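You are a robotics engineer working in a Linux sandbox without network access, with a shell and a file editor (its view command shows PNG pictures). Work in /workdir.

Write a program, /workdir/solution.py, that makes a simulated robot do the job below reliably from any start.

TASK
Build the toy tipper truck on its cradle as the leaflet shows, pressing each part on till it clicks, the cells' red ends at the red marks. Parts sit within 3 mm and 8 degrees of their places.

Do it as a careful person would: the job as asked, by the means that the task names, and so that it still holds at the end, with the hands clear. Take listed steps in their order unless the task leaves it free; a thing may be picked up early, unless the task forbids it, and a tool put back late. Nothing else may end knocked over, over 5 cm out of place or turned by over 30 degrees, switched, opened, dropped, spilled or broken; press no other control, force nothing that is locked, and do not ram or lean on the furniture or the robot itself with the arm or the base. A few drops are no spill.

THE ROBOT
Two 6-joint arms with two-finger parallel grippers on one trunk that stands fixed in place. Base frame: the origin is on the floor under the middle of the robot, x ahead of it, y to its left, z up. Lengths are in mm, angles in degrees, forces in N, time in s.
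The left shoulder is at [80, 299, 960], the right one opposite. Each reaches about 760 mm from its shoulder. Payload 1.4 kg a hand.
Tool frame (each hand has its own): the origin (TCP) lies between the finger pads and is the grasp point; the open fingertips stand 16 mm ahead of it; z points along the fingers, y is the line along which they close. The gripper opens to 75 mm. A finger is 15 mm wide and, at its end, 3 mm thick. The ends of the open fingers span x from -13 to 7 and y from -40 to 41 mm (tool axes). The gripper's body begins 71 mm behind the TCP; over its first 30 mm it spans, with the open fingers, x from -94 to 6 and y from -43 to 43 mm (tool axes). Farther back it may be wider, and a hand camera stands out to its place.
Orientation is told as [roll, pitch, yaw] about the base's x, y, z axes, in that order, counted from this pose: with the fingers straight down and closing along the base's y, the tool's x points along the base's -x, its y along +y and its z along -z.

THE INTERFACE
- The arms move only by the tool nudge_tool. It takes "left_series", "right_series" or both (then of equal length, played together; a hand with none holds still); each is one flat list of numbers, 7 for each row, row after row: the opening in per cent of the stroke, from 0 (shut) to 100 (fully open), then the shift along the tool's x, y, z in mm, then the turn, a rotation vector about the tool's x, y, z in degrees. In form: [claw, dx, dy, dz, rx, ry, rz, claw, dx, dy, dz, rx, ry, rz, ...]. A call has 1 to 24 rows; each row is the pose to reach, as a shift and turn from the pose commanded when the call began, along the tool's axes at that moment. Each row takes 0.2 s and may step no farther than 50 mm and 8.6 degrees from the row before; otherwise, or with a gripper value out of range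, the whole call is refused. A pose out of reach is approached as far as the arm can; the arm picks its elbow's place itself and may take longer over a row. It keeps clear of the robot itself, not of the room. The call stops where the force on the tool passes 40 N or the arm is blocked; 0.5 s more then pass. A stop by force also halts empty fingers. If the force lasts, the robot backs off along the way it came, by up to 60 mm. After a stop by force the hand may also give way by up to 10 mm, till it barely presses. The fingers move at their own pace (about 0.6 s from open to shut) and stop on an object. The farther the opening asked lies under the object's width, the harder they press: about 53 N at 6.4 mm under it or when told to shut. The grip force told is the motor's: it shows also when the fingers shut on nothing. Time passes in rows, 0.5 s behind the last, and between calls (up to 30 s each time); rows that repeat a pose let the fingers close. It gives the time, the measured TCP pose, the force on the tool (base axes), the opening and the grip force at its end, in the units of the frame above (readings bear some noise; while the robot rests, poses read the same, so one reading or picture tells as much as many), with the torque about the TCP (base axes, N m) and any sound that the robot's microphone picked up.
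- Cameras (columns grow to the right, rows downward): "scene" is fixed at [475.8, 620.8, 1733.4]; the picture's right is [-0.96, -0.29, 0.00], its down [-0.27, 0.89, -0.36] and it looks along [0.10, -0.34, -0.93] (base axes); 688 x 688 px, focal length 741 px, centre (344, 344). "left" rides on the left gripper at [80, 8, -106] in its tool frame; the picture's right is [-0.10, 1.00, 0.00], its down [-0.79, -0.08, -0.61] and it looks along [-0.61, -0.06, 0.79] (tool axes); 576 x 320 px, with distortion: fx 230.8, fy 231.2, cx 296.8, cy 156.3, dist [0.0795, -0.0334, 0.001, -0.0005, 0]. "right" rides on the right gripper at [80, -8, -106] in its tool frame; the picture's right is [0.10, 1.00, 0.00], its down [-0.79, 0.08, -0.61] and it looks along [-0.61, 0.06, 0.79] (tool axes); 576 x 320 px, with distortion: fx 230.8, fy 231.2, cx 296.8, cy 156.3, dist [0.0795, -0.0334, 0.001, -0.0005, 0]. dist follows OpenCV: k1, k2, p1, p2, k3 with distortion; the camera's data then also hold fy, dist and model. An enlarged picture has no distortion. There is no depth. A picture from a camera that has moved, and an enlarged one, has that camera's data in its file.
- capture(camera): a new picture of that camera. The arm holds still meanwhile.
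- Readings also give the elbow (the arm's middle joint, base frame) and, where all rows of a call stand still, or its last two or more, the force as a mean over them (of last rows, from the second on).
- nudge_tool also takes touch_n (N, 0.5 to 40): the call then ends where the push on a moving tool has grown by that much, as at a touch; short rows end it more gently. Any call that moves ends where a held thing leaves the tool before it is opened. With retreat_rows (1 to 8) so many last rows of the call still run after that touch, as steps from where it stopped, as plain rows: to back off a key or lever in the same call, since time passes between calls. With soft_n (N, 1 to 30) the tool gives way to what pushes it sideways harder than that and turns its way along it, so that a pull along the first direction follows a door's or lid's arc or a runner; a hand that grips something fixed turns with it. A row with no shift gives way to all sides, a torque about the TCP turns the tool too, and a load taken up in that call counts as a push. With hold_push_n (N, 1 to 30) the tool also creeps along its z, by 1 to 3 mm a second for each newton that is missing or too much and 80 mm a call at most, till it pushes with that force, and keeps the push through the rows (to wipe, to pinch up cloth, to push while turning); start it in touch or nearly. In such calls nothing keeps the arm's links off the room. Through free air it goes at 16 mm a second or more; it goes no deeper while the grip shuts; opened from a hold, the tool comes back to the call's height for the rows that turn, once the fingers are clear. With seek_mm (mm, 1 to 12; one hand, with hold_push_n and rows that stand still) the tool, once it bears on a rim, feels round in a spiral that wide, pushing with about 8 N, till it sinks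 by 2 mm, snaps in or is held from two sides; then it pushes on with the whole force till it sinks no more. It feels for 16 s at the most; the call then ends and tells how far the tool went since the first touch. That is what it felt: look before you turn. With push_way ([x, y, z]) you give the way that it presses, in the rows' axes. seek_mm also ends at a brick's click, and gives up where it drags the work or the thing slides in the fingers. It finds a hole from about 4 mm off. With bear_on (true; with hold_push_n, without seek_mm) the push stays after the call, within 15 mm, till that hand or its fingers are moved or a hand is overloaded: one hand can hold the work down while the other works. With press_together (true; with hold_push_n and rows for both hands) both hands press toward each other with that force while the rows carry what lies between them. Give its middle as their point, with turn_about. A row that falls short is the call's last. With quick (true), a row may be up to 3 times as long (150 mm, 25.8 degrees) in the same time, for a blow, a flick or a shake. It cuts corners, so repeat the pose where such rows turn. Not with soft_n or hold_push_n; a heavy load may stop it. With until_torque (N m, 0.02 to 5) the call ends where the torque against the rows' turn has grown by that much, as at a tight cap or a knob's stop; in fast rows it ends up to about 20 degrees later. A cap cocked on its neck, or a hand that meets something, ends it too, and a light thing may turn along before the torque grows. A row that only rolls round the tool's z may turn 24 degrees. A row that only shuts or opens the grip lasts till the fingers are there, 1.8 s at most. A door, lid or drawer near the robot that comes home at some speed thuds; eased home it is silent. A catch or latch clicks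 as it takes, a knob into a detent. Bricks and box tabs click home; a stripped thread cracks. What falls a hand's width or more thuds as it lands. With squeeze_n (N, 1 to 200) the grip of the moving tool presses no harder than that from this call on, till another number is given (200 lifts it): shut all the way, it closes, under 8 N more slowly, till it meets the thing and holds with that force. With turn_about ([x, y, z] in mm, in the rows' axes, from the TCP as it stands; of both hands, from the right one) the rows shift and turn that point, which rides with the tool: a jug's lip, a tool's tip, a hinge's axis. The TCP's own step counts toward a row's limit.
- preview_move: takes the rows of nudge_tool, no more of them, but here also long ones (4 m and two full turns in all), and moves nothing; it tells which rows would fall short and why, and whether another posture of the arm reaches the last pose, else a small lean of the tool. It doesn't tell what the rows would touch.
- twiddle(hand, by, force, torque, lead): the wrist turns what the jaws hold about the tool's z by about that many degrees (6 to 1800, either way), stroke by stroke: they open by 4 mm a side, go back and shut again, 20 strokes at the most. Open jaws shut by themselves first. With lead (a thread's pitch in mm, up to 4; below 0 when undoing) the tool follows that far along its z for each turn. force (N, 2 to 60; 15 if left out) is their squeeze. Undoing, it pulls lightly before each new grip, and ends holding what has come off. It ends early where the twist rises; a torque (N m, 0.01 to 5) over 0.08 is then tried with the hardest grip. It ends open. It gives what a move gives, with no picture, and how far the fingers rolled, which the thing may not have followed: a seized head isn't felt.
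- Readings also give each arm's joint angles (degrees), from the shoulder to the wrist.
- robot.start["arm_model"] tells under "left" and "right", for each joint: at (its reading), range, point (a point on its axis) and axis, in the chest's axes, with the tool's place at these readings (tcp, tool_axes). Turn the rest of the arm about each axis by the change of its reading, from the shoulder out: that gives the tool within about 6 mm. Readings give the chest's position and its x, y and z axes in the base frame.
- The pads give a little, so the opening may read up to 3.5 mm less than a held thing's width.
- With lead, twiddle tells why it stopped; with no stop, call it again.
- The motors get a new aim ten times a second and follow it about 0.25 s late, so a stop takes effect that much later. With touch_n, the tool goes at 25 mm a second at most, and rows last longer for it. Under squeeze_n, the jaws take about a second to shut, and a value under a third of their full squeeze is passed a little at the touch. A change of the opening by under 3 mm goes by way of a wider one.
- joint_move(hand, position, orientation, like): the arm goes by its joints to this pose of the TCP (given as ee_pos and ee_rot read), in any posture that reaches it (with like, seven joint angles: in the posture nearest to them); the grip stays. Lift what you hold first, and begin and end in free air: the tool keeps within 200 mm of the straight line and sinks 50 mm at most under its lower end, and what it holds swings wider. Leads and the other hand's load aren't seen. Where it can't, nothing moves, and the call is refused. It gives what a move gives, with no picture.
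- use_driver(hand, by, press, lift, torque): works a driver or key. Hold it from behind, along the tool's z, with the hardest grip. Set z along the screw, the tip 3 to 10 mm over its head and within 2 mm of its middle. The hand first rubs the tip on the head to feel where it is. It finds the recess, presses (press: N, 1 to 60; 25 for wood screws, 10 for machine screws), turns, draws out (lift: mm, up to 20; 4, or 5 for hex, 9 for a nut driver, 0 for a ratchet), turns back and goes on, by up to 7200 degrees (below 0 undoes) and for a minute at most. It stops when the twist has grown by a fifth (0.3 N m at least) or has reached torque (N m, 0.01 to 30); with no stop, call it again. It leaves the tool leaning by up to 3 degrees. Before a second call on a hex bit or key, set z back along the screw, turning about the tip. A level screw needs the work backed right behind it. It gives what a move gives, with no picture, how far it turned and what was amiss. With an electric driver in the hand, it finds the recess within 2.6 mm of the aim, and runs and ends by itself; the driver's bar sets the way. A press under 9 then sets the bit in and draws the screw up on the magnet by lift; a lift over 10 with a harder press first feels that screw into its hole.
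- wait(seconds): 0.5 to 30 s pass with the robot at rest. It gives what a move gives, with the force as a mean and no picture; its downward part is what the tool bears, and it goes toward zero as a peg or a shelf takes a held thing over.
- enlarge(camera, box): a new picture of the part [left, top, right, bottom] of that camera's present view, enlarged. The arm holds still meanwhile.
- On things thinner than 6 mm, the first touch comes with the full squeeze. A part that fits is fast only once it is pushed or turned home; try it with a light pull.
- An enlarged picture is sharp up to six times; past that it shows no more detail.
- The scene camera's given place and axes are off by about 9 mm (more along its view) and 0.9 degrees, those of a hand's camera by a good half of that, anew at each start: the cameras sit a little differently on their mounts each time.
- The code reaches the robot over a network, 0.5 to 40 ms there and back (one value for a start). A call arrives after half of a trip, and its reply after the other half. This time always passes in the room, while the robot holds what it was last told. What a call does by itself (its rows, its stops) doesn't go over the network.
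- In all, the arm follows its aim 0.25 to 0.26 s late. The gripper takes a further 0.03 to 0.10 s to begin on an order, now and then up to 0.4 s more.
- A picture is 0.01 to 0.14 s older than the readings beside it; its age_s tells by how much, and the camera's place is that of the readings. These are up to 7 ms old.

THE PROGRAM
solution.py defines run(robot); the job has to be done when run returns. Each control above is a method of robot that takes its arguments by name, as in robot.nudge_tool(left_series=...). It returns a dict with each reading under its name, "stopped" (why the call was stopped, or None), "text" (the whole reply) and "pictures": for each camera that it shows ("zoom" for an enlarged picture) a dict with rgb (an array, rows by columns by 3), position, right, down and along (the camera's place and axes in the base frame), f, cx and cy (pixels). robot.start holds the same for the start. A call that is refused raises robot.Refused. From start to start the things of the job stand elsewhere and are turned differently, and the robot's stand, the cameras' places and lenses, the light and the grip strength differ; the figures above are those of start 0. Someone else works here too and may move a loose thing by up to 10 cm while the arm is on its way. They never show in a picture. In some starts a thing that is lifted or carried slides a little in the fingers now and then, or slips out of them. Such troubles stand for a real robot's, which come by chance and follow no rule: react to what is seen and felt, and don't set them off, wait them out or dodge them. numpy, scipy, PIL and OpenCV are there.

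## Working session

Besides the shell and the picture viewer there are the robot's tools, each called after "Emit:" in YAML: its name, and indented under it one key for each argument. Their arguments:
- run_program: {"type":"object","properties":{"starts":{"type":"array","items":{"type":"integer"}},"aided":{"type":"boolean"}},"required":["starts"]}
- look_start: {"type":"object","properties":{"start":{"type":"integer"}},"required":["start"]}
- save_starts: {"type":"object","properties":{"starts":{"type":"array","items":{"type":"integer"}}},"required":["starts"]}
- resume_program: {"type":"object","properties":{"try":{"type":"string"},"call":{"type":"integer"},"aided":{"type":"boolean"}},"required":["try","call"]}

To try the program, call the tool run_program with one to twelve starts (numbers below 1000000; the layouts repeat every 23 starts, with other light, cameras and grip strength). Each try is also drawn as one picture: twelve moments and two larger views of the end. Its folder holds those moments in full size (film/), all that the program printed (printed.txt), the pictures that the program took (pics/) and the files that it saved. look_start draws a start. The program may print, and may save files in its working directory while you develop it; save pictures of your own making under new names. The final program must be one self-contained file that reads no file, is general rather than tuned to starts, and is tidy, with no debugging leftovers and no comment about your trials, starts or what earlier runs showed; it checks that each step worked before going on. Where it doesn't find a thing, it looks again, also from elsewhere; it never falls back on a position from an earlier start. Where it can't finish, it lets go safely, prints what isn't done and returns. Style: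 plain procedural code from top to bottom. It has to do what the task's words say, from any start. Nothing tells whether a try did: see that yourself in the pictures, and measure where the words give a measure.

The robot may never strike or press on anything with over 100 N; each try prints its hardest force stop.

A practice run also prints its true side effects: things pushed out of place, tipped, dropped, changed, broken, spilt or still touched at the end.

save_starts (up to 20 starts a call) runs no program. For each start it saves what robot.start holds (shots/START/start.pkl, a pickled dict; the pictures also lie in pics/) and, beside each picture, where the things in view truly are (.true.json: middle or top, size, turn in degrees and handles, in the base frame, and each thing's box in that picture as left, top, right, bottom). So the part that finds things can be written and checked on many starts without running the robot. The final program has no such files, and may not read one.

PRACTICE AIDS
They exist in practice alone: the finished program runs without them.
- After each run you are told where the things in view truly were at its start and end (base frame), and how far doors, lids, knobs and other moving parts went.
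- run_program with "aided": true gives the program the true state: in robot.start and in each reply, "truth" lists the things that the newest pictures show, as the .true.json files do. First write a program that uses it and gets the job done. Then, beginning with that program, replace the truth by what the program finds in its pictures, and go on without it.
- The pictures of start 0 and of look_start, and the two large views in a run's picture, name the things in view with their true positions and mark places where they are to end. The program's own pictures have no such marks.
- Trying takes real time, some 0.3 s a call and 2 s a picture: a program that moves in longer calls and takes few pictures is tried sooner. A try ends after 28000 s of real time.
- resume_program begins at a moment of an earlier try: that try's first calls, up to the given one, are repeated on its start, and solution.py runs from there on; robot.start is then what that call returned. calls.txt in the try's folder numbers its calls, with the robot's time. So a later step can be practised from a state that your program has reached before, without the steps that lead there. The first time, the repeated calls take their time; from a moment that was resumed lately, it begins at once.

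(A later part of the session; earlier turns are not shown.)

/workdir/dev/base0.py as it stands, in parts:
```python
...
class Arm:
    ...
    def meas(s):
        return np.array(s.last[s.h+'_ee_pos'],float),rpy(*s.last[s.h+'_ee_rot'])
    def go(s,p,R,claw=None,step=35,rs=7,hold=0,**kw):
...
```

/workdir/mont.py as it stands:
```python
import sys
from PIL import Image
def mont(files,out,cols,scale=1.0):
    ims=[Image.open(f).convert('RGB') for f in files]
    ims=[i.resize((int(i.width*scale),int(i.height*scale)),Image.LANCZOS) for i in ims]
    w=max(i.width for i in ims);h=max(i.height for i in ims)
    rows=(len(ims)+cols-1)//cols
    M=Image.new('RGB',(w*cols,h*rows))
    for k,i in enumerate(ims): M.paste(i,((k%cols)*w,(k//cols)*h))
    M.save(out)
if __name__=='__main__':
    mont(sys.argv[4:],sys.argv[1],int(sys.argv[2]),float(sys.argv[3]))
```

```bash
cd /workdir; head -c 9000 runs/003_start0/printed.txt; ls runs/003_start0/ runs/003_start0/pics; P=runs/003_start0/pics; python3 mont.py v/a.png 2 1.2 $(ls $P/0*_left.png $P/*zoom.png| sort | tail -n +2)
```

```text
/workdir/runs/003_start0 2 3.13.15 (main, Aug  5 2026, 12:25:43) [GCC 15.3.0]
a cmd [480. 220. 950.] [ 0.  0. 45.] err [-1.3  1.2  3.8] [-0.  -0.3 -0.1] F [-3.0, -0.3, -0.5] q [6.1, 43.8, 0.0, 50.0, 85.9, 90.1, 51.0] w 74.9 
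2.1612582206726074
clock: 2.0
left_ee_pos: [478.7, 221.2, 953.8]
left_ee_rot: [-0.2, -0.2, 44.9]
left_wrist_force: [-3.0, -0.3, -0.5]
left_wrist_torque: [-0.02, -0.01, 0.03]
left_width: 74.9
left_grip_force: 0.1
left_joint angles: [6.1, 43.8, 0.0, 50.0, 85.9, 90.1, 51.0]
left_elbow: [262.7, 279.4, 1152.5]
right_ee_pos: [272.1, -17.7, 982.6]
right_ee_rot: [0.5, 0.0, 0.1]
right_wrist_force: [0.0, -0.1, 1.0]
right_wrist_torque: [-0.02, 0.02, 0.01]
right_width: 75.1
right_grip_force: 0.1
right_joint angles: [47.7, 24.2, 0.0, 74.5, 80.9, 89.7, 47.6]
right_elbow: [144.0, -206.5, 1199.9]
left joints allow a turn about the tool's z of: [10.0, -60.0]
chest position: [-0.2, 0.1, 960.0]
chest axes: [[1.0, 0.0, 0.0], [0.0, 1.0, 0.0], [0.0, 0.0, 1.0]]
dict_keys(['stopped', 'text', 'clock', 'left_ee_pos', 'left_ee_rot', 'left_wrist_force', 'left_wrist_torque', 'left_width', 'left_grip_force', 'left_joint angles', 'left_elbow', 'right_ee_pos', 'right_ee_rot', 'right_wrist_force', 'right_wrist_torque', 'right_width', 'right_grip_force', 'right_joint angles', 'right_elbow', "left joints allow a turn about the tool's z of", 'chest position', 'chest axes', 'pictures']) dict_keys([])
1.3021957874298096
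1.3437447547912598
b cmd [546. 263. 850.] [ 0.  0. 45.] err [ 0.6 -0.8  3.4] [ 0.1 -0.4  0.1] F [1.0, -0.6, 0.3] q [0.8, 69.4, 0.0, 24.9, 85.3, 90.2, 45.9] w 74.9 
1.0356998443603516
1.48 times; it has an f, cx and cy of its own {'position': array([484.2, 210.9, 959. ]), 'right': array([-0.6378,  0.7702, -0.0018]), 'down': array([0.6051, 0.5026, 0.6174]), 'along': array([ 0.4764,  0.3927, -0.7866]), 'f': 341.5, 'cx': 290.2, 'cy': 169.0, 'age_s': 0.045, 'rgb': (320, 576, 3)}
1.03 times; it has an f, cx and cy of its own {'position': array([484.2, 210.9, 959. ]), 'right': array([-0.6379,  0.7701, -0.0018]), 'down': array([0.6051, 0.5026, 0.6175]), 'along': array([ 0.4764,  0.3927, -0.7866]), 'f': 237.0, 'cx': 297.5, 'cy': 156.8, 'age_s': 0.042, 'rgb': (320, 576, 3)}
1.26 times; it has an f, cx and cy of its own {'position': array([484.2, 210.9, 959. ]), 'right': array([-0.6379,  0.7701, -0.0018]), 'down': array([0.605 , 0.5026, 0.6175]), 'along': array([ 0.4764,  0.3928, -0.7866]), 'f': 290.7, 'cx': 283.9, 'cy': 143.8, 'age_s': 0.049, 'rgb': (320, 576, 3)}
01 cmd [547. 263. 850.] [ 0.  0. 45.] err [-0.4 -0.5  3.5] [ 0.2 -0.2  0.1] F [-1.2, -0.2, 0.7] q [0.8, 70.3, 0.0, 23.1, 86.3, 90.2, 45.9] w 74.9 
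01 cmd [548. 263. 850.] [ 0.  0. 45.] err [-0.1 -0.4  3.9] [ 0.2 -0.4  0.1] F [-1.4, -0.6, -0.4] q [0.7, 71.6, 0.0, 20.5, 87.5, 90.2, 45.9] w 74.9 
01 cmd [549. 263. 850.] [ 0.  0. 45.] err [-0.6 -0.2  4.1] [ 0.1 -0.4  0.1] F [-1.0, 0.4, -0.1] q [0.7, 72.2, 0.0, 19.2, 88.2, 90.2, 45.9] w 74.9 
01 cmd [550. 263. 850.] [ 0.  0. 45.] err [ 0.8 -0.3  3.3] [ 0.2 -0.9  0.1] F [-1.6, 0.9, 1.0] q [0.8, 73.0, 0.0, 17.8, 88.4, 90.2, 45.9] w 74.9 
01 cmd [551. 263. 850.] [ 0.  0. 45.] err [-0.2 -0.4  3.6] [ 0.1 -0.8  0.1] F [0.1, 0.0, 0.4] q [0.8, 73.0, 0.0, 17.7, 88.5, 90.2, 45.9] w 74.9 
01 cmd [552. 263. 850.] [ 0.  0. 45.] err [-2.4 -0.5 -0.6] [ 0.2 -0.4  0.1] F [2.2, -0.9, 0.1] q [0.8, 73.2, 0.0, 18.4, 88.1, 90.2, 45.9] w 74.9 
01 cmd [553. 263. 850.] [ 0.  0. 45.] err [-4.  -0.6 -1.6] [ 0.2 -0.2  0.1] F [0.5, -0.1, 0.0] q [0.8, 73.2, 0.0, 18.5, 88.1, 90.2, 45.9] w 74.9 
01 cmd [554. 263. 850.] [ 0.  0. 45.] err [-5.  -0.6 -1.6] [ 0.2 -0.2  0.1] F [0.5, -0.7, -1.0] q [0.8, 73.2, 0.0, 18.5, 88.1, 90.2, 45.9] w 74.9 
0-1 cmd [553. 263. 850.] [ 0.  0. 45.] err [-4.  -0.6 -1.6] [ 0.2 -0.2  0.1] F [0.3, -0.4, 0.2] q [0.8, 73.2, 0.0, 18.5, 88.1, 90.2, 45.9] w 74.9 
0-1 cmd [552. 263. 850.] [ 0.  0. 45.] err [-5.  -0.2 -6. ] [0.2 0.5 0.1] F [1.4, 0.5, -0.2] q [0.7, 72.5, 0.0, 21.0, 86.9, 90.2, 45.9] w 74.9 
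0-1 cmd [551. 263. 850.] [ 0.  0. 45.] err [-5.7 -0.3 -8.1] [0.2 0.6 0.1] F [-0.5, 0.1, -1.0] q [0.7, 70.8, 0.0, 25.0, 84.9, 90.2, 45.9] w 74.9 
0-1 cmd [550. 263. 850.] [ 0.  0. 45.] err [-4.4 -0.4 -8.2] [0.1 0.4 0.1] F [0.9, -0.3, 0.0] q [0.8, 70.2, 0.0, 26.2, 84.0, 90.2, 45.9] w 74.9 
0-1 cmd [549. 263. 850.] [ 0.  0. 45.] err [-4.6 -0.3 -7.3] [0.2 0.5 0.1] F [1.4, -0.7, 0.4] q [0.7, 69.3, 0.0, 27.7, 83.5, 90.2, 45.9] w 74.9 
0-1 cmd [548. 263. 850.] [ 0.  0. 45.] err [-4.8 -0.2 -7.5] [0.2 0.5 0.2] F [2.0, -0.5, -0.2] q [0.7, 68.3, 0.0, 29.8, 82.4, 90.2, 45.9] w 74.9 
0-1 cmd [547. 263. 850.] [ 0.  0. 45.] err [-5.  -0.2 -7.3] [0.2 0.5 0.1] F [2.5, -0.3, 0.3] q [0.7, 67.5, 0.0, 31.2, 81.7, 90.2, 45.9] w 74.9 
0-1 cmd [546. 263. 850.] [ 0.  0. 45.] err [-5.  -0.4 -8.4] [0.2 0.5 0.1] F [2.0, 0.5, 0.5] q [0.8, 66.8, 0.0, 33.0, 80.8, 90.2, 45.9] w 74.9 
11 cmd [546. 264. 850.] [ 0.  0. 45.] err [-5.1 -1.4 -8.5] [0.2 0.5 0.1] F [1.8, -0.3, 0.0] q [0.8, 66.8, 0.0, 33.0, 80.8, 90.2, 45.9] w 74.9 
11 cmd [546. 265. 850.] [ 0.  0. 45.] err [-5.2 -1.2 -7.8] [0.2 0.5 0.2] F [2.1, -0.5, 0.2] q [0.6, 66.8, 0.0, 32.8, 80.9, 90.2, 45.8] w 74.9 
11 cmd [546. 266. 850.] [ 0.  0. 45.] err [-5.1 -0.9 -8. ] [0.2 0.5 0.2] F [1.9, 0.3, 0.0] q [0.5, 66.8, 0.0, 32.8, 80.9, 90.2, 45.7] w 74.9 
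11 cmd [546. 267. 850.] [ 0.  0. 45.] err [-5.1 -1.6 -8.1] [0.2 0.6 0.2] F [-0.6, 0.0, -0.7] q [0.5, 66.8, 0.0, 32.8, 81.0, 90.2, 45.7] w 74.9 
11 cmd [546. 268. 850.] [ 0.  0. 45.] err [-5.1 -1.1 -7.8] [0.2 0.5 0.2] F [1.7, -0.2, 0.1] q [0.3, 66.8, 0.0, 32.8, 80.9, 90.2, 45.5] w 74.9 
11 cmd [546. 269. 850.] [ 0.  0. 45.] err [-5.2 -1.7 -7.9] [0.2 0.6 0.2] F [0.1, -0.1, 0.1] q [0.3, 66.8, 0.0, 32.7, 81.0, 90.2, 45.5] w 74.9 
11 cmd [546. 270. 850.] [ 0.  0. 45.] err [-4.9 -0.8 -7.8] [0.2 0.5 0.2] F [1.1, -0.6, 0.0] q [0.0, 66.8, 0.0, 32.8, 81.0, 90.2, 45.3] w 74.9 
11 cmd [546. 271. 850.] [ 0.  0. 45.] err [-4.9 -1.3 -7.8] [0.2 0.5 0.2] F [-0.6, -0.2, 0.1] q [0.0, 66.8, 0.0, 32.7, 81.0, 90.2, 45.2] w 74.9 
1-1 cmd [546. 270. 850.] [ 0.  0. 45.] err [-4.4 -0.8 -6.3] [0.2 0.4 0.2] F [-0.3, -0.7, -0.3] q [0.0, 66.9, 0.0, 32.3, 81.2, 90.2, 45.2] w 74.9 
1-1 cmd [546. 269. 850.] [ 0.  0. 45.] err [-4.1  0.  -5.8] [0.2 0.4 0.2] F [-0.6, -0.1, -1.4] q [0.0, 66.9, 0.0, 32.2, 81.2, 90.2, 45.2] w 74.9 
1-1 cmd [546. 268. 850.] [ 0.  0. 45.] err [-4.   0.6 -6. ] [0.2 0.2 0.2] F [1.7, -0.2, 0.3] q [0.1, 66.8, 0.0, 32.3, 81.1, 90.2, 45.3] w 74.9 
1-1 cmd [546. 267. 850.] [ 0.  0. 45.] err [-4.6  0.7 -6.5] [0.2 0.4 0.1] F [1.2, -0.2, 1.3] q [0.2, 66.6, 0.0, 32.9, 80.9, 90.2, 45.3] w 74.9 
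1-1 cmd [546. 266. 850.] [ 0.  0. 45.] err [-4.7  1.7 -6.5] [0.2 0.4 0.1] F [1.7, 0.6, 0.3] q [0.2, 66.6, 0.0, 32.9, 80.9, 90.2, 45.3] w 74.9 
1-1 cmd [546. 265. 850.] [ 0.  0. 45.] err [-4.8  2.  -6.5] [ 0.2  0.4 -0. ] F [1.4, 0.7, -0.1] q [0.3, 66.6, 0.0, 32.8, 80.9, 90.2, 45.3] w 74.9 
1-1 cmd [546. 264. 850.] [ 0.  0. 45.] err [-5.5  2.5 -6.9] [ 0.2  0.4 -0. ] F [2.6, -0.3, 0.0] q [0.3, 66.2, 0.0, 33.7, 80.4, 90.2, 45.3] w 74.9 
1-1 cmd [546. 263. 850.] [ 0.  0. 45.] err [-6.   2.4 -7.1] [ 0.2  0.5 -0. ] F [-0.2, 0.6, 0.3] q [0.5, 66.3, 0.0, 33.5, 80.7, 90.2, 45.5] w 74.9 
21 cmd [546. 263. 851.] [ 0.  0. 45.] err [-5.3  2.2 -6.2] [ 0.2  0.4 -0. ] F [1.2, 0.3, -0.6] q [0.5, 66.3, 0.0, 33.1, 80.9, 90.2, 45.5] w 74.9 
21 cmd [546. 263. 852.] [ 0.  0. 45.] err [-5.5  2.1 -7.3] [ 0.1  0.4 -0. ] F [0.9, -0.3, 0.2] q [0.5, 66.3, 0.0, 33.1, 81.0, 90.2, 45.5] w 74.9 
21 cmd [546. 263. 853.] [ 0.  0. 45.] err [-4.4  2.  -3.3] [0.2 0.1 0. ] F [2.2, -0.2, -0.5] q [0.5, 66.4, 0.0, 31.9, 81.8, 90.2, 45.5] w 74.9 
21 cmd [546. 263. 854.] [ 0.  0. 45.] err [-4.6  2.4 -3.8] [0.2 0.1 0. ] F [2.7, -0.3, 0.2] q [0.5, 66.4, 0.0, 31.7, 81.9, 90.2, 45.5] w 74.9 
21 cmd [546. 263. 855.] [ 0.  0. 45.] err [-4.7  2.2 -4.2] [ 0.2  0.2 -0. ] F [0.0, 0.2, -0.9] q [0.5, 66.5, 0.0, 31.4, 82.3, 90.2, 45.5] w 74.9 
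21 cmd [546. 263. 856.] [ 0.  0. 45.] err [-4.8  2.1 -5.1] [ 0.2  0.2 -0. ] F [-0.1, 0.6, -0.3] q [0.5, 66.5, 0.0, 31.4, 82.3, 90.2, 45.5] w 74.9 
21 cmd [546. 263. 857.] [ 0.  0. 45.] err [-5.3  2.2 -5.3] [ 0.2  0.2 -0. ] F [0.0, 0.8, -0.1] q [0.5, 66.5, 0.0, 31.2, 82.5, 90.2, 45.5] w 74.9 
21 cmd [546. 263. 858.] [ 0.  0. 45.] err [-3.1  1.7 -0.7] [ 0.1 -0.4 -0. ] F [1.8, -0.2, -0.2] q [0.5, 66.5, 0.0, 29.8, 83.3, 90.2, 45.5] w 74.9 
2-1 cmd [546. 263. 857.] [ 0.  0. 45.] err [-3.9  1.6 -1.6] [ 0.2 -0.2 -0. ] F [1.3, -0.4, 0.3] q [0.5, 66.5, 0.0, 30.3, 83.0, 90.2, 45.5] w 74.9 
2-1 cmd [546. 263. 856.] [ 0.  0. 45.] err [-3.7  1.6 -0.5] [ 0.1 -0.3 -0. ] F [2.6, 0.1, 1.3] q [0.5, 66.5, 0.0, 30.2, 83.0, 90.2, 45.5] w 74.9 
2-1 cmd [546. 263. 855.] [ 0.  0. 45.] err [-3.6  1.5  0.2] [ 0.1 -0.3 -0. ] F [0.9, 0.6, 0.5] q [0.5, 66.5, 0.0, 30.2, 83.0, 90.2, 45.5] w 74.9 
2-1 cmd [546. 263. 854.] [ 0.  0. 45.] err [-4.6  1.7 -3.3] [ 0.1  0.1 -0. ] F [0.3, -0.8, 0.3] q [0.5, 66.3, 0.0, 31.7, 82.1, 90.2, 45.5] w 74.9 
2-1 cmd [546. 263. 853.] [ 0.  0. 45.] err [-4.6  1.9 -2.4] [ 0.1  0.1 -0. ] F [0.8, 0.3, -0.1] q [0.5, 66.4, 0.0,runs/003_start0/:
calls.txt
film
film.png
pics
printed.txt
solution.py

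runs/003_start0/pics:
000_left.json
000_left.png
000_right.json
000_right.png
000_scene.json
000_scene.png
002_left.json
002_left.png
003_scene.json
003_scene.png
005_left.json
005_left.png
006_zoom.json
006_zoom.png
007_zoom.json
007_zoom.png
008_zoom.json
008_zoom.png
069_left.json
069_left.png
072_left.json
072_left.png
073_scene.json
073_scene.png
```

View /workdir/v/a.png

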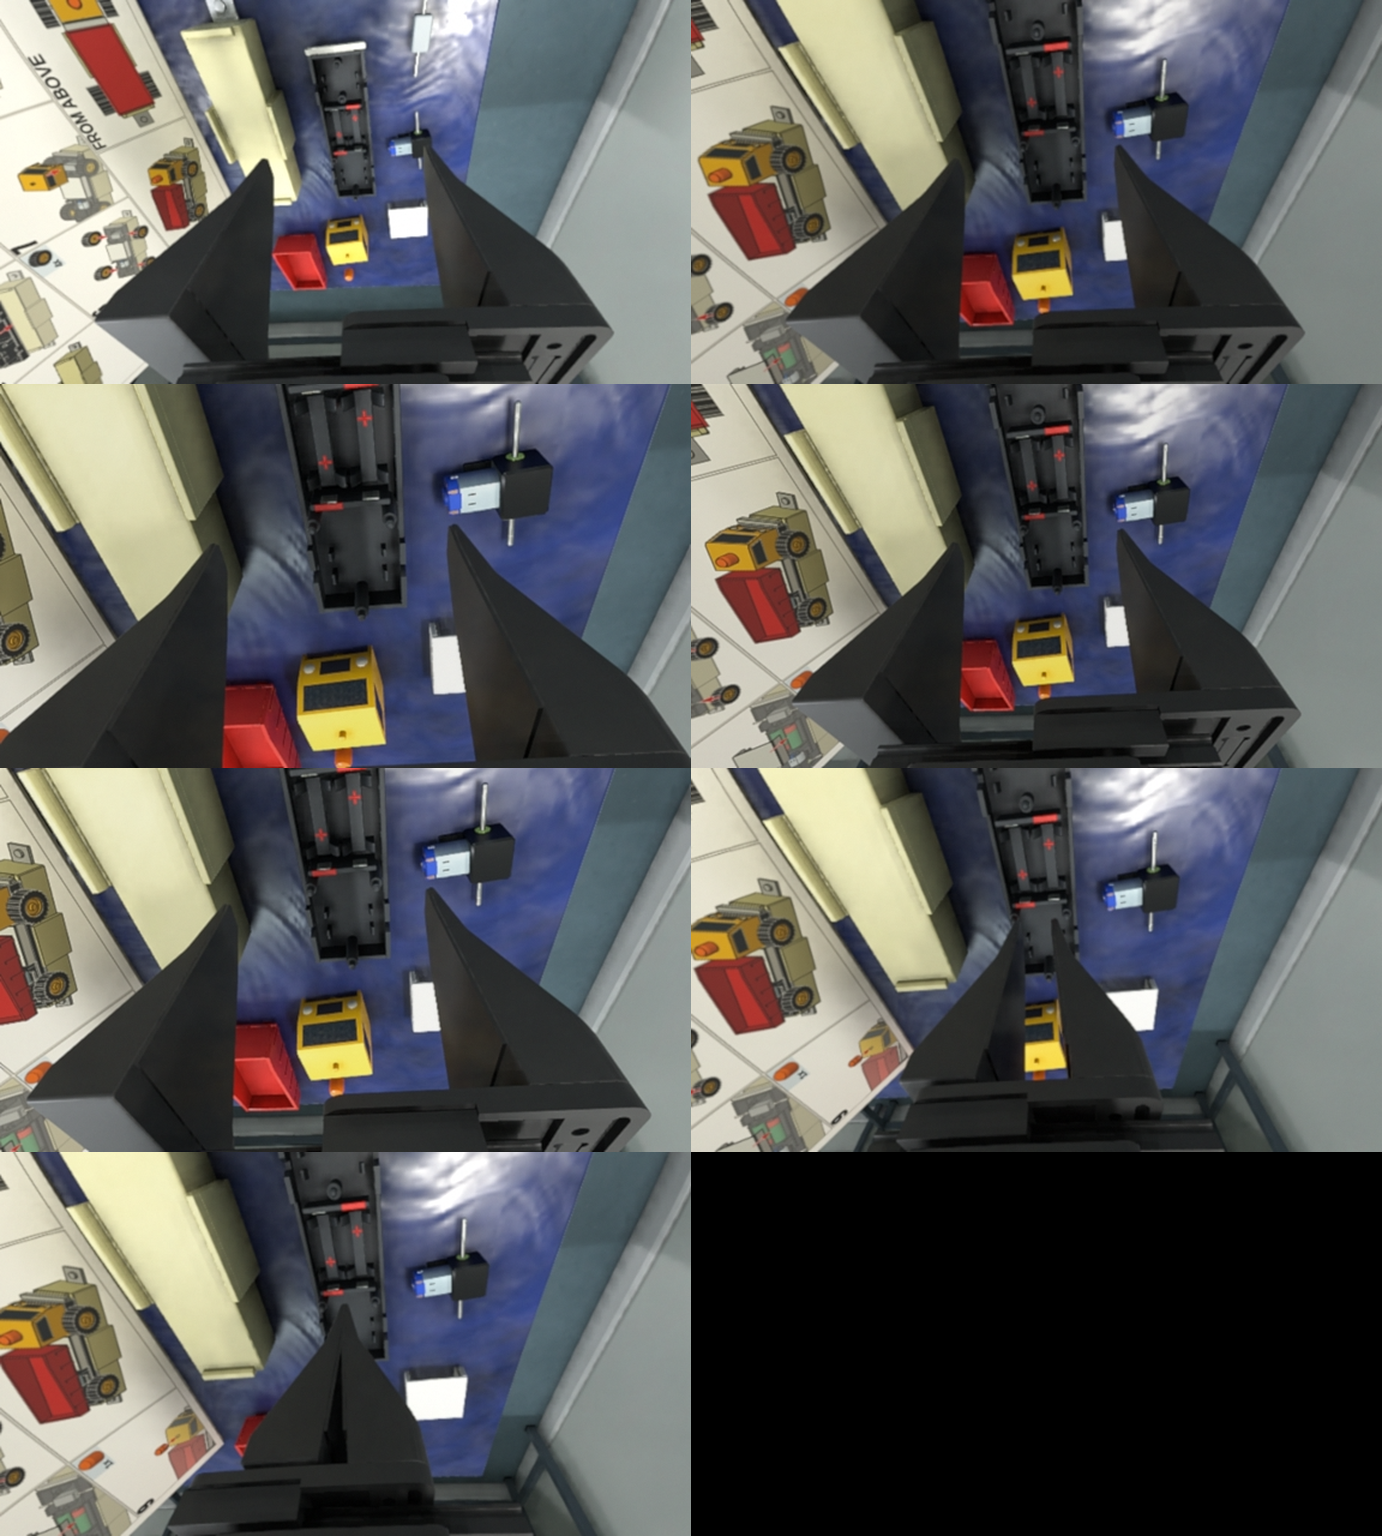

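```bash
cd /workdir; cat > dev/kin0.py <<'EOF'
import numpy as np,pickle
from scipy.spatial.transform import Rotation as Rot
R0=np.diag([-1.,1,-1])
def rpy(r,p,y): return Rot.from_euler('xyz',[r,p,y],degrees=True).as_matrix()@R0
def rod(v):
    t=np.linalg.norm(v)
    if t<1e-12: return np.eye(3)
    k=v/t;K=np.array([[0,-k[2],k[1]],[k[2],0,-k[0]],[-k[1],k[0],0]])
    return np.eye(3)+np.sin(t)*K+(1-np.cos(t))*K@K
class Kin:
    def __init__(s,st,h):
        m=st['arm_model'][h];I=[0,1,3,4,5,6]
        s.q0=np.array(m['at'])[I];s.rng=np.array(m['range'])[I]
        s.P=np.array(m['point'])[I]+[0,0,960];s.A=np.array(m['axis'])[I];s.A/=np.linalg.norm(s.A,axis=1)[:,None]
        s.t=np.array(m['tcp'])+[0,0,960];s.R=np.array(m['tool_axes']).T
        u,_,v=np.linalg.svd(s.R);s.R=u@v
    def fk(s,q):
        R=np.eye(3);t=np.zeros(3);P=[];A=[]
        for i in range(6):
            P.append(R@s.P[i]+t);A.append(R@s.A[i])
            Ri=rod(s.A[i]*np.radians(q[i]-s.q0[i]))
            t=t+R@(s.P[i]-Ri@s.P[i]);R=R@Ri
        p=R@s.t+t;P=np.array(P);A=np.array(A)
        J=np.vstack([np.cross(A,p-P).T,A.T])
        return p,R@s.R,J
    def ik(s,p,R,q=None):
        if q is None: q=np.array([0,60,50,40,90,0.]) 
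        q=q.copy()
        for it in range(80):
            a,B,J=s.fk(q)
            e=np.r_[p-a,Rot.from_matrix(R@B.T).as_rotvec()*200]
            if np.linalg.norm(e)<0.02: break
            J=J.copy();J[3:]*=200
            dq=np.degrees(np.linalg.solve(J.T@J+np.eye(6)*20,J.T@e))
            dq*=min(1,15/np.abs(dq).max())
            q=np.clip(q+dq,s.rng[:,0],s.rng[:,1])
        return q,np.linalg.norm(e)
EOF
cat > dev/t1.py <<'EOF'
from kin0 import *
np.set_printoptions(suppress=True,linewidth=200)
st=pickle.load(open('/workdir/shots/0/start.pkl','rb'))
c=st['pictures']['scene']
def ray(u,v,z):
    d=c['along']+c['right']*(u-c['cx'])/c['f']+c['down']*(v-c['cy'])/c['f']
    return c['position']+d*(z-c['position'][2])/d[2]
print('cradle',ray(350,277,788),'chassis',ray(370,352,760),'leaflet bottom',ray(175,316,748),ray(427,204,748))
K=Kin(st,'left');KR=Kin(st,'right')
print(K.fk([0.8, 69.4, 24.9, 85.3, 90.2, 45.9])[0], 'meas 546.6 262.2 853.4')
print(K.fk([6.1, 43.8, 50.0, 85.9, 90.1, 51.0])[0], 'meas 478.7, 221.2, 953.8')
cr=np.array([600,178,0]);u=np.array([-.7071,-.7071,0]);w=np.array([.7071,-.7071,0])
pts={'chassis':[546,263,775],'gearbox':[512,350,770],'axle':[423,254,770],'cell':[380,155,770],'wheel':[440,73,785],'wheel2':[425,-26,785],'cover':[641,431,770],'cab':[694,370,790],'beacon':[770,445,765],'bed':[790,350,785],
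 'cr mid':cr+[0,0,815],'cr rear':cr-60*u+[0,0,815],'cr front':cr+60*u+[0,0,815],'roof':cr+60*u+[0,0,870],'far rear':cr-60*u+50*w+[0,0,815]}
for n,p in pts.items():
    print(n,np.round(p))
    for yaw in (45,-45,0):
        out=[]
        for tilt in (0,10,20,30,40,50,60,70,80):
            q,e=K.ik(np.array(p,float),rpy(0,-tilt,yaw))
            out.append(f'{tilt}:'+(f'e{q[2]:.0f},w{q[3]:.0f},{q[4]:.0f}' if e<0.5 else f'X{e:.0f}'))
        print('   ',yaw,' '.join(out))
EOF
cd dev; python3 t1.py
```

```text
cradle [603.22461039 172.26359774 788.        ] chassis [546.54577885 262.63833133 760.        ] leaflet bottom [832.73681005 286.83619506 748.        ] [531.25344095  -0.43972099 748.        ]
[546.52269347 262.25044842 853.83404018] meas 546.6 262.2 853.4
[478.69697823 221.22075076 953.77449785] meas 478.7, 221.2, 953.8
chassis [546 263 775]
    45 0:e42,w68,90 10:e62,w52,97 20:e75,w40,105 30:e85,w28,114 40:e94,w16,122 50:e102,w3,131 60:e108,w-12,140 70:e113,w-31,148 80:e115,w-57,155
    -45 0:e38,w70,90 10:e61,w51,84 20:e77,w36,77 30:e89,w22,70 40:e99,w8,62 50:e108,w-8,54 60:e115,w-25,47 70:e119,w-45,40 80:e121,w-69,35
    0 0:e24,w77,90 10:e61,w49,91 20:e81,w29,92 30:e96,w11,92 40:e109,w-8,93 50:e119,w-28,94 60:e127,w-48,95 70:e132,w-68,96 80:X3
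gearbox [512 350 770]
    45 0:e61,w58,90 10:e77,w43,96 20:e90,w29,103 30:e101,w15,110 40:e110,w1,117 50:e118,w-15,125 60:e125,w-32,132 70:e129,w-53,139 80:e130,w-77,144
    -45 0:e65,w56,90 10:e77,w44,82 20:e88,w33,74 30:e96,w23,66 40:e104,w12,56 50:e110,w0,47 60:e115,w-13,38 70:e119,w-31,29 80:e122,w-58,22
    0 0:e56,w60,90 10:e77,w41,89 20:e93,w23,88 30:e107,w5,87 40:e118,w-13,85 50:e128,w-33,84 60:e135,w-54,83 70:e140,w-75,81 80:X48
axle [423 254 770]
    45 0:e100,w40,90 10:e108,w30,98 20:e116,w21,106 30:e122,w12,115 40:e128,w3,125 50:e132,w-7,135 60:e136,w-18,145 70:e139,w-34,155 80:e141,w-61,163
    -45 0:e97,w41,90 10:e108,w29,84 20:e118,w16,77 30:e127,w4,70 40:e134,w-10,62 50:e141,w-25,54 60:e147,w-44,46 70:e150,w-67,38 80:X31
    0 0:e95,w42,90 10:e108,w27,91 20:e120,w11,93 30:e131,w-6,94 40:e142,w-24,96 50:e150,w-45,98 60:e157,w-70,99 70:X46 80:X210
cell [380 155 770]
    45 0:e108,w36,90 10:e113,w31,99 20:e116,w27,109 30:e119,w23,119 40:e121,w21,129 50:e122,w20,140 60:e120,w22,150 70:e117,w28,160 80:X5
    -45 0:e100,w39,90 10:e112,w25,87 20:e123,w11,83 30:e134,w-5,78 40:e143,w-22,74 50:e151,w-42,69 60:e157,w-65,64 70:X22 80:X175
    0 0:e101,w39,90 10:e112,w26,94 20:e123,w11,98 30:e133,w-4,103 40:e142,w-20,109 50:e150,w-39,115 60:e156,w-62,121 70:X1 80:X148
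wheel [440  73 785]
    45 0:e77,w52,90 10:e82,w48,100 20:e85,w45,110 30:e88,w43,120 40:e89,w41,130 50:e89,w42,140 60:e87,w45,150 70:e83,w52,160 80:X17
    -45 0:e63,w59,90 10:e81,w41,88 20:e96,w24,85 30:e109,w7,82 40:e120,w-11,79 50:e130,w-30,76 60:e138,w-50,73 70:e142,w-72,71 80:X36
    0 0:e65,w58,90 10:e81,w42,95 20:e95,w27,100 30:e106,w12,106 40:e116,w-3,112 50:e125,w-20,119 60:e132,w-39,125 70:e137,w-61,130 80:e138,w-85,135
wheel2 [425 -26 785]
    45 0:e58,w61,90 10:e60,w60,100 20:e61,w60,110 30:e60,w62,120 40:e57,w65,130 50:e52,w71,139 60:e42,w82,148 70:X75 80:X79
    -45 0:X1 10:e59,w51,89 20:e80,w31,89 30:e95,w13,88 40:e108,w-6,88 50:e119,w-26,87 60:e127,w-46,86 70:e132,w-66,86 80:e134,w-87,85
    0 0:e35,w73,90 10:e60,w54,96 20:e75,w39,103 30:e87,w25,111 40:e98,w11,119 50:e106,w-4,126 60:e113,w-21,134 70:e118,w-42,141 80:e121,w-66,146
cover [641 431 770]
    45 0:X88 10:X57 20:X23 30:e34,w45,107 40:e60,w22,112 50:e75,w2,118 60:e86,w-17,124 70:e92,w-37,128 80:e95,w-57,132
    -45 0:X77 10:X56 20:X35 30:X18 40:e20,w57,55 50:e45,w37,45 60:e56,w21,36 70:e65,w3,28 80:e72,w-24,20
    0 0:X92 10:X57 20:X20 30:e45,w36,83 40:e69,w12,81 50:e84,w-9,78 60:e94,w-28,76 70:e100,w-48,74 80:e103,w-66,73
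cab [694 370 790]
    45 0:X123 10:X95 20:X66 30:X37 40:X10 50:e45,w23,123 60:e62,w2,129 70:e72,w-19,134 80:e77,w-41,138
    -45 0:X117 10:X95 20:X72 30:X46 40:X27 50:X6 60:e41,w23,41 70:e55,w0,33 80:e62,w-25,28
    0 0:X129 10:X95 20:X59 30:X22 40:e43,w26,85 50:e66,w2,84 60:e80,w-19,83 70:e88,w-38,82 80:e92,w-56,82
beacon [770 445 765]
    45 0:X194 10:X166 20:X137 30:X108 40:X80 50:X53 60:X31 70:X13 80:X6
    -45 0:X186 10:X166 20:X147 30:X128 40:X109 50:X88 60:X76 70:X60 80:X49
    0 0:X197 10:X166 20:X133 30:X98 40:X65 50:X33 60:X8 70:e40,w-15,77 80:e49,w-34,76
bed [790 350 785]
    45 0:X198 10:X173 20:X147 30:X121 40:X95 50:X71 60:X47 70:X32 80:X23
    -45 0:X196 10:X173 20:X150 30:X127 40:X105 50:X83 60:X62 70:X49 80:X39
    0 0:X203 10:X173 20:X140 30:X105 40:X70 50:X38 60:X11 70:e39,w-12,85 80:e49,w-33,85
cr mid [600 178 815]
    45 0:X43 10:X24 20:X5 30:e43,w57,116 40:e57,w44,125 50:e67,w32,135 60:e76,w19,144 70:e83,w1,153 80:e90,w-26,161
    -45 0:X56 10:X25 20:e34,w60,79 30:e61,w37,73 40:e78,w19,67 50:e90,w1,61 60:e100,w-18,56 70:e107,w-38,51 80:e111,w-59,47
    0 0:X61 10:X25 20:e40,w54,94 30:e67,w30,97 40:e84,w10,99 50:e98,w-9,102 60:e108,w-29,104 70:e115,w-49,106 80:e118,w-68,107
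cr rear [642. 220. 815.]
    45 0:X78 10:X55 20:X28 30:X11 40:e39,w49,123 50:e57,w32,132 60:e68,w15,141 70:e77,w-5,149 80:e84,w-31,155
    -45 0:X85 10:X55 20:X24 30:e31,w54,71 40:e58,w30,65 50:e74,w11,58 60:e85,w-8,52 70:e93,w-28,46 80:e97,w-50,42
    0 0:X91 10:X56 20:X19 30:e48,w39,94 40:e71,w16,96 50:e87,w-5,97 60:e98,w-25,98 70:e105,w-44,100 80:e110,w-63,100
cr front [558. 136. 815.]
    45 0:X12 10:e23,w78,99 20:e46,w63,108 30:e58,w53,118 40:e66,w44,127 50:e73,w36,137 60:e79,w27,147 70:e84,w14,157 80:e91,w-9,166
    -45 0:X29 10:e22,w74,86 20:e59,w47,81 30:e77,w28,76 40:e91,w11,71 50:e103,w-7,66 60:e112,w-26,61 70:e118,w-47,57 80:e122,w-68,54
    0 0:X33 10:e21,w74,93 20:e60,w45,96 30:e79,w26,100 40:e94,w7,103 50:e106,w-12,107 60:e115,w-31,110 70:e122,w-51,113 80:e125,w-72,115
roof [558. 136. 870.]
    45 0:X24 10:X28 20:e32,w76,108 30:e49,w64,118 40:e59,w54,127 50:e68,w45,137 60:e75,w36,147 70:e82,w23,157 80:e90,w-1,166
    -45 0:X33 10:X10 20:e49,w58,81 30:e71,w38,76 40:e86,w21,71 50:e99,w3,66 60:e110,w-16,61 70:e118,w-36,57 80:e123,w-58,54
    0 0:X35 10:X10 20:e51,w56,96 30:e73,w36,100 40:e89,w17,103 50:e102,w-1,107 60:e113,w-20,110 70:e121,w-41,113 80:e126,w-62,115
far rear [678. 185. 815.]
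    45 0:X110 10:X90 20:X69 30:X47 40:X29 50:X11 60:e36,w34,142 70:e52,w11,150 80:e62,w-17,157
    -45 0:X119 10:X90 20:X59 30:X28 40:e24,w46,66 50:e56,w19,60 60:e71,w-2,55 70:e80,w-23,50 80:e85,w-44,46
    0 0:X124 10:X90 20:X54 30:X17 40:e47,w28,98 50:e69,w4,100 60:e83,w-17,101 70:e92,w-36,103 80:e96,w-55,104
```

```bash
cd /workdir; cat dev/base0.py dev/kin0.py > solution.py; cat >> solution.py <<'EOF'
def run(robot):
    np.set_printoptions(suppress=True,linewidth=200)
    L=Arm(robot,'left');K=Kin(robot.start,'left')
    def sh(tag):
        p,R=L.meas();qm=np.array(L.last['left_joint angles'])[[0,1,3,4,5,6]]
        qc,_=K.ik(L.p,L.R,qm);qm2,_=K.ik(p,R,qm)
        print(f'{tag:8s}',(L.p-P0).round(1),'err',(p-L.p).round(1),'dq',(qm2-qc).round(2),'F',L.last['left_wrist_force'],L.last['clock'],L.last['stopped'] or '')
    P0=np.array([600,190,870.]);R=rpy(0,-40,45)
    L.go([480,220,950],rpy(0,-20,45))
    L.go(P0,R);sh('a');print(L.last['left_joint angles'])
    robot.capture(camera='left');robot.capture(camera='scene')
    for k in range(4): L.go(P0,R);sh('same')
    for k in range(3): L.go(P0,R,hold=10);sh('hold10')
    for k in range(2): L.last=robot.wait(seconds=2);sh('wait')
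    for ax in range(3):
        for sg in (1,-1):
            for k in range(6):
                d=np.zeros(3);d[ax]=sg*1.0
                L.go(L.p+d,L.R);sh(f'{ax}{sg}')
    for d in ([0,0,20],[0,0,-20],[20,0,0],[-20,0,0],[0,20,0],[0,-20,0]):
        for step in (35,2,1):
            L.go(P0+d,R);L.go(P0,R,step=step);sh(f'{d} {step}')
EOF
```

```text
(no output)
```

Emit:
run_program:
  starts: [0]

```text
start 0: the program ran to its end; ended at 108 s after 85 calls; force stops 0; side effects: none; picture: runs/004_start0/film.png
truly, at the start (base frame, mm): truck chassis middle [546.0, 263.0, 765.0], turned -135.0 degrees; drive gearbox middle [512.0, 330.0, 759.0], turned -40.0 degrees; front axle middle [423.0, 254.0, 755.0], turned -51.0 degrees; truck wheel middle [439.0, 73.0, 776.0], turned -135.0 degrees; truck wheel middle [382.0, 17.0, 776.0], turned -135.0 degrees; truck wheel middle [482.0, 30.0, 776.0], turned -135.0 degrees; truck wheel middle [425.0, -26.0, 776.0], turned -135.0 degrees; pen cell middle [365.0, 169.0, 761.0], turned -135.0 degrees; pen cell middle [393.0, 142.0, 761.0], turned -135.0 degrees; battery cover middle [600.0, 417.0, 758.0], turned -133.0 degrees; truck cab middle [681.0, 368.0, 776.0], turned -128.0 degrees; roof beacon middle [770.0, 439.0, 756.0], turned -136.0 degrees; tipper bed middle [786.0, 354.0, 769.0], turned -135.0 degrees
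truly, at the end (base frame, mm): truck chassis middle [546.0, 263.0, 765.0], turned -135.0 degrees; drive gearbox middle [512.0, 330.0, 759.0], turned -40.0 degrees; front axle middle [423.0, 254.0, 755.0], turned -51.0 degrees; truck wheel middle [439.0, 73.0, 776.0], turned -135.0 degrees; truck wheel middle [382.0, 17.0, 776.0], turned -135.0 degrees; truck wheel middle [482.0, 30.0, 776.0], turned -135.0 degrees; truck wheel middle [425.0, -26.0, 776.0], turned -135.0 degrees; pen cell middle [365.0, 169.0, 761.0], turned -135.0 degrees; pen cell middle [393.0, 142.0, 761.0], turned -135.0 degrees; battery cover middle [600.0, 417.0, 758.0], turned -133.0 degrees; truck cab middle [681.0, 368.0, 776.0], turned -128.0 degrees; roof beacon middle [770.0, 439.0, 756.0], turned -136.0 degrees; tipper bed middle [786.0, 354.0, 769.0], turned -135.0 degrees; truck leaflet middle [748.0, 79.0, 881.0], turned -136.0 degrees; toy motor middle [788.0, -67.0, 758.0], turned -151.0 degrees; toy motor middle [770.0, -107.0, 790.0], turned -166.0 degrees
63  0.05  0.28 -0.31 -0.06] F [-0.5, 0.9, -0.6] 43.9 
2-1      [0. 0. 3.] err [-2.1  0.8 -5.7] dq [-0.1   0.65 -0.2   0.52 -0.31 -0.07] F [0.9, -1.1, -1.0] 44.6 
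2-1      [0. 0. 2.] err [-1.7  0.6 -4.3] dq [-0.09  0.51 -0.22  0.48 -0.3  -0.09] F [2.7, -1.0, 0.3] 45.4 
2-1      [0. 0. 1.] err [-1.7  0.5 -3.6] dq [-0.08  0.51 -0.38  0.64 -0.3  -0.08] F [0.2, 1.1, -0.4] 46.1 
2-1      [0. 0. 0.] err [-1.  0. -3.] dq [-0.04  0.53 -0.5   0.56 -0.28 -0.09] F [2.0, -0.7, 0.1] 46.9 
[0, 0, 20] 35 [0. 0. 0.] err [-0.9  1.  -3.2] dq [-0.16  0.43 -0.26  0.38 -0.3  -0.04] F [4.8, -1.7, 0.2] 48.5 
[0, 0, 20] 2 [0. 0. 0.] err [-1.4  0.3 -3.9] dq [-0.06  0.38 -0.02  0.22 -0.28 -0.1 ] F [0.7, -0.6, 0.0] 51.8 
[0, 0, 20] 1 [0. 0. 0.] err [-0.8  0.  -1.7] dq [-0.05  0.3  -0.31  0.4  -0.27 -0.13] F [1.6, -0.5, 0.2] 57.1 
[0, 0, -20] 35 [0. 0. 0.] err [-2.8  0.8 -7.9] dq [-0.05  0.43  0.73 -0.23 -0.21 -0.05] F [-1.2, 0.4, -0.6] 58.5 
[0, 0, -20] 2 [0. 0. 0.] err [-1.8  1.2 -6.9] dq [-0.14  0.53  0.33 -0.06 -0.28 -0.04] F [-2.5, 2.0, -1.4] 61.8 
[0, 0, -20] 1 [0. 0. 0.] err [-1.1  0.4 -5.4] dq [-0.09  0.43  0.23 -0.14 -0.31 -0.08] F [-1.0, 0.0, -0.3] 67.1 
[20, 0, 0] 35 [0. 0. 0.] err [ -2.2   1.  -11.2] dq [-0.09  1.55 -0.75  0.75 -0.22 -0.04] F [3.9, -1.3, 0.2] 68.6 
[20, 0, 0] 2 [0. 0. 0.] err [-1.8  0.7 -7.8] dq [-0.07  1.03 -0.44  0.51 -0.24 -0.21] F [3.9, -1.4, -0.6] 71.8 
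[20, 0, 0] 1 [0. 0. 0.] err [-1.4  1.3 -8.4] dq [-0.15  1.09 -0.42  0.37 -0.26 -0.3 ] F [2.9, -1.0, 0.0] 77.1 
[-20, 0, 0] 35 [0. 0. 0.] err [-0.1 -3.2  7.5] dq [ 0.28 -1.2   0.71 -0.37 -0.09  0.41] F [-3.5, 1.4, 0.3] 78.6 
[-20, 0, 0] 2 [0. 0. 0.] err [-0.6 -1.7  4.3] dq [ 0.14 -0.85  0.68 -0.26 -0.11  0.4 ] F [-1.3, 0.7, 0.2] 81.8 
[-20, 0, 0] 1 [0. 0. 0.] err [ 0.  -2.8  4.3] dq [ 0.24 -0.51  0.04  0.1  -0.07  0.5 ] F [-2.2, 0.2, -0.2] 87.1 
[0, 20, 0] 35 [0. 0. 0.] err [1.7 1.1 7.3] dq [-0.21 -0.94  0.29 -0.35 -0.18 -0.2 ] F [-2.0, 0.8, -0.5] 88.6 
[0, 20, 0] 2 [0. 0. 0.] err [0.4 1.1 4.2] dq [-0.24 -0.79  0.55 -0.36 -0.45 -0.3 ] F [-1.9, 1.7, 0.0] 92.0 
[0, 20, 0] 1 [0. 0. 0.] err [0.9 0.6 3.4] dq [-0.21 -0.28 -0.27  0.17 -0.45 -0.22] F [-1.0, 1.5, 0.2] 97.5 
[0, -20, 0] 35 [0. 0. 0.] err [ -2.6  -1.5 -12.3] dq [ 0.31  1.7  -0.68  0.66  0.31  0.51] F [-0.3, -0.1, 0.1] 99.0 
[0, -20, 0] 2 [0. 0. 0.] err [-1.1 -1.7 -7.2] dq [ 0.35  1.56 -1.43  1.17  0.57  0.63] F [3.2, -0.1, -0.8] 102.5 
[0, -20, 0] 1 [0. 0. 0.] err [-0.7 -1.6 -7.4] dq [ 0.33  1.48 -1.19  0.83  0.6   0.52] F [2.5, 0.1, -1.3] 107.9
```

```bash
cd /workdir; R=$(ls -d runs/* | tail -1); head -45 $R/printed.txt; python3 mont.py v/a.png 2 1.2 $R/pics/003* $R/pics/004* 2>/dev/null || python3 mont.py v/a.png 2 1.2 $(ls $R/pics/*png | tail -2)
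```

```text
a        [0. 0. 0.] err [-2.6  1.4  3. ] dq [-0.17 -0.85  0.75  0.31 -0.36  0.3 ] F [-1.9, 1.3, -1.1] 3.7 
[18.1, 54.3, 0.0, 53.1, 52.3, 124.7, 57.1]
same     [0. 0. 0.] err [-1.8  1.2  3.3] dq [-0.16 -0.7   0.45  0.37 -0.29  0.33] F [-1.4, 0.9, -0.3] 4.5 
same     [0. 0. 0.] err [-1.8  1.2  3.3] dq [-0.16 -0.7   0.45  0.37 -0.29  0.33] F [-1.9, 0.5, -0.2] 5.2 
same     [0. 0. 0.] err [-1.8  1.2  3.3] dq [-0.17 -0.83  0.71  0.13 -0.35  0.26] F [-2.3, 1.7, 0.0] 6.0 
same     [0. 0. 0.] err [-1.7  1.2  3.3] dq [-0.18 -0.8   0.65  0.16 -0.36  0.25] F [-1.4, 1.1, -0.4] 6.7 
hold10   [0. 0. 0.] err [-1.6  1.   3.3] dq [-0.16 -0.74  0.54  0.22 -0.35  0.27] F [-1.5, 0.8, -0.3] 9.4 
hold10   [0. 0. 0.] err [-1.5  0.9  3.4] dq [-0.15 -0.7   0.44  0.28 -0.35  0.28] F [-2.3, 0.6, 0.2] 12.2 
hold10   [0. 0. 0.] err [-1.5  0.8  3.4] dq [-0.14 -0.69  0.41  0.3  -0.34  0.29] F [-1.3, 0.8, -0.1] 14.9 
wait     [0. 0. 0.] err [-1.4  0.8  3.4] dq [-0.14 -0.65  0.34  0.33 -0.34  0.29] F [-1.4, 0.4, 0.8] 17.4 
wait     [0. 0. 0.] err [-1.3  0.7  3.4] dq [-0.14 -0.6   0.26  0.37 -0.34  0.29] F [-1.6, 0.9, -0.3] 20.0 
01       [1. 0. 0.] err [-0.7  0.1  4.1] dq [-0.1  -0.68  0.3   0.19 -0.34  0.36] F [-1.7, 0.2, 0.0] 20.7 
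01       [2. 0. 0.] err [ 0.2 -0.3  4.3] dq [-0.09 -0.68  0.3  -0.05 -0.34  0.38] F [-1.3, 1.9, -0.8] 21.4 
01       [3. 0. 0.] err [0.3 0.3 3.8] dq [-0.11 -0.64  0.38 -0.14 -0.21  0.37] F [-4.2, 2.0, -0.1] 22.2 
01       [4. 0. 0.] err [ 0.4 -0.6  3.8] dq [-0.04 -0.63  0.36 -0.19 -0.24  0.4 ] F [-2.3, 0.9, 0.0] 22.9 
01       [5. 0. 0.] err [-0.3 -0.6  4.2] dq [-0.01 -0.87  0.73 -0.3  -0.23  0.43] F [-1.7, 0.5, -0.6] 23.6 
01       [6. 0. 0.] err [ 0.  -1.   3.4] dq [ 0.01 -0.78  0.74 -0.45 -0.26  0.34] F [-3.9, 1.1, -0.3] 24.5 
0-1      [5. 0. 0.] err [ 1.4 -0.2  4.1] dq [-0.13 -0.49  0.06 -0.18 -0.33  0.24] F [1.5, -0.3, 0.1] 25.3 
0-1      [4. 0. 0.] err [ 1.  -0.5  1.5] dq [-0.07 -0.12 -0.11 -0.07 -0.28  0.23] F [0.5, 0.1, 0.5] 26.1 
0-1      [3. 0. 0.] err [ 1.9 -0.8  1.4] dq [-0.07  0.23 -0.73  0.2  -0.28  0.23] F [0.6, 0.1, 0.1] 26.8 
0-1      [2. 0. 0.] err [ 1.6 -0.7 -0.2] dq [-0.07  0.48 -0.9   0.36 -0.27  0.22] F [2.2, -0.9, -0.1] 27.5 
0-1      [1. 0. 0.] err [-0.6 -0.1 -5.1] dq [-0.04  0.79 -0.53  0.42 -0.23  0.2 ] F [0.9, -0.4, 0.1] 28.3 
0-1      [0. 0. 0.] err [-0.5  0.2 -6.8] dq [-0.08  1.09 -0.74  0.52 -0.25  0.2 ] F [1.9, 0.0, -0.5] 29.0 
11       [0. 1. 0.] err [-0.9  0.4 -8.6] dq [-0.1   1.17 -0.53  0.38 -0.29  0.27] F [2.6, -1.5, 0.2] 29.7 
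11       [0. 2. 0.] err [-1.  -0.9 -8.6] dq [ 0.03  1.25 -0.68  0.47 -0.27  0.31] F [2.6, -0.6, -0.1] 30.5 
11       [0. 3. 0.] err [-1.  -1.  -8.8] dq [ 0.08  1.28 -0.65  0.45 -0.14  0.44] F [2.6, -0.9, -0.4] 31.2 
11       [0. 4. 0.] err [-1.5 -0.5 -8.4] dq [ 0.04  1.04 -0.29  0.3  -0.15  0.4 ] F [3.2, -2.0, 0.2] 32.0 
11       [0. 5. 0.] err [-1.9 -1.3 -8.8] dq [ 0.16  1.16 -0.44  0.48 -0.06  0.41] F [0.9, -0.8, -0.5] 32.8 
11       [0. 6. 0.] err [-1.5 -2.  -8.6] dq [ 0.2   1.24 -0.63  0.51 -0.1   0.41] F [1.1, -1.2, -0.6] 33.5 
1-1      [0. 5. 0.] err [-1.6 -1.1 -8.6] dq [ 0.11  1.09 -0.35  0.32 -0.14  0.3 ] F [2.1, -1.5, -0.8] 34.2 
1-1      [0. 4. 0.] err [-1.5 -1.3 -8.8] dq [ 0.12  1.09 -0.29  0.21 -0.17  0.2 ] F [-0.2, 1.1, -0.2] 35.0 
1-1      [0. 3. 0.] err [-1.7 -1.1 -8.4] dq [ 0.11  0.99 -0.19  0.2  -0.17  0.19] F [1.0, -0.5, -1.6] 35.7 
1-1      [0. 2. 0.] err [-1.6  0.  -8.5] dq [-0.02  0.81  0.18 -0.13 -0.25 -0.07] F [0.8, 0.5, -0.4] 36.5 
1-1      [0. 1. 0.] err [-2.2  0.6 -7.5] dq [-0.05  0.58  0.38 -0.09 -0.24 -0.17] F [1.2, -1.1, 0.0] 37.3 
1-1      [0. 0. 0.] err [-2.4  0.9 -7.5] dq [-0.07  0.54  0.45 -0.07 -0.22 -0.07] F [0.2, 0.0, 1.0] 38.0 
21       [0. 0. 1.] err [-2.4  0.8 -8.5] dq [-0.07  0.5   0.74 -0.39 -0.25 -0.18] F [-0.3, 0.4, 0.0] 38.8 
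21       [0. 0. 2.] err [-3.   0.7 -8.5] dq [-0.05  0.52  0.67 -0.15 -0.27 -0.07] F [-1.2, 0.8, -1.0] 39.5 
21       [0. 0. 3.] err [-2.9  0.6 -9.3] dq [-0.04  0.57  0.75 -0.28 -0.27 -0.06] F [-0.5, -0.1, -0.8] 40.2 
21       [0. 0. 4.] err [-1.9  0.4 -7.8] dq [-0.05  0.61  0.38 -0.17 -0.27 -0.11] F [-0.9, 0.1, -0.4] 41.0 
21       [0. 0. 5.] err [-1.7  0.7 -7.7] dq [-0.09  0.63  0.33 -0.16 -0.28 -0.15] F [-0.1, -0.4, -0.3] 41.7 
21       [0. 0. 6.] err [-2.2  0.6 -8.7] dq [-0.08  0.63  0.52 -0.24 -0.34 -0.16] F [-0.6, -0.1, -0.9] 42.5 
2-1      [0. 0. 5.] err [-2.2  0.8 -7.7] dq [-0.09  0.65  0.24  0.07 -0.31 -0.06] F [-0.7, -0.5, -0.5] 43.2 
2-1      [0. 0. 4.] err [-2.2  0.8 -6.7] dq [-0.09  0.63  0.05  0.28 -0.31 -0.06] F [-0.5, 0.9, -0.6] 43.9 
2-1      [0. 0. 3.] err [-2.1  0.8 -5.7] dq [-0.1   0.65 -0.2   0.52 -0.31 -0.07] F [0.9, -1.1, -1.0] 44.6 
2-1      [0. 0. 2.] err [-1.7  0.6 -4.3] dq [-0.09  0.51 -0.22  0.48 -0.3  -0.09] F [2.7, -1.0, 0.3] 45.4 
```

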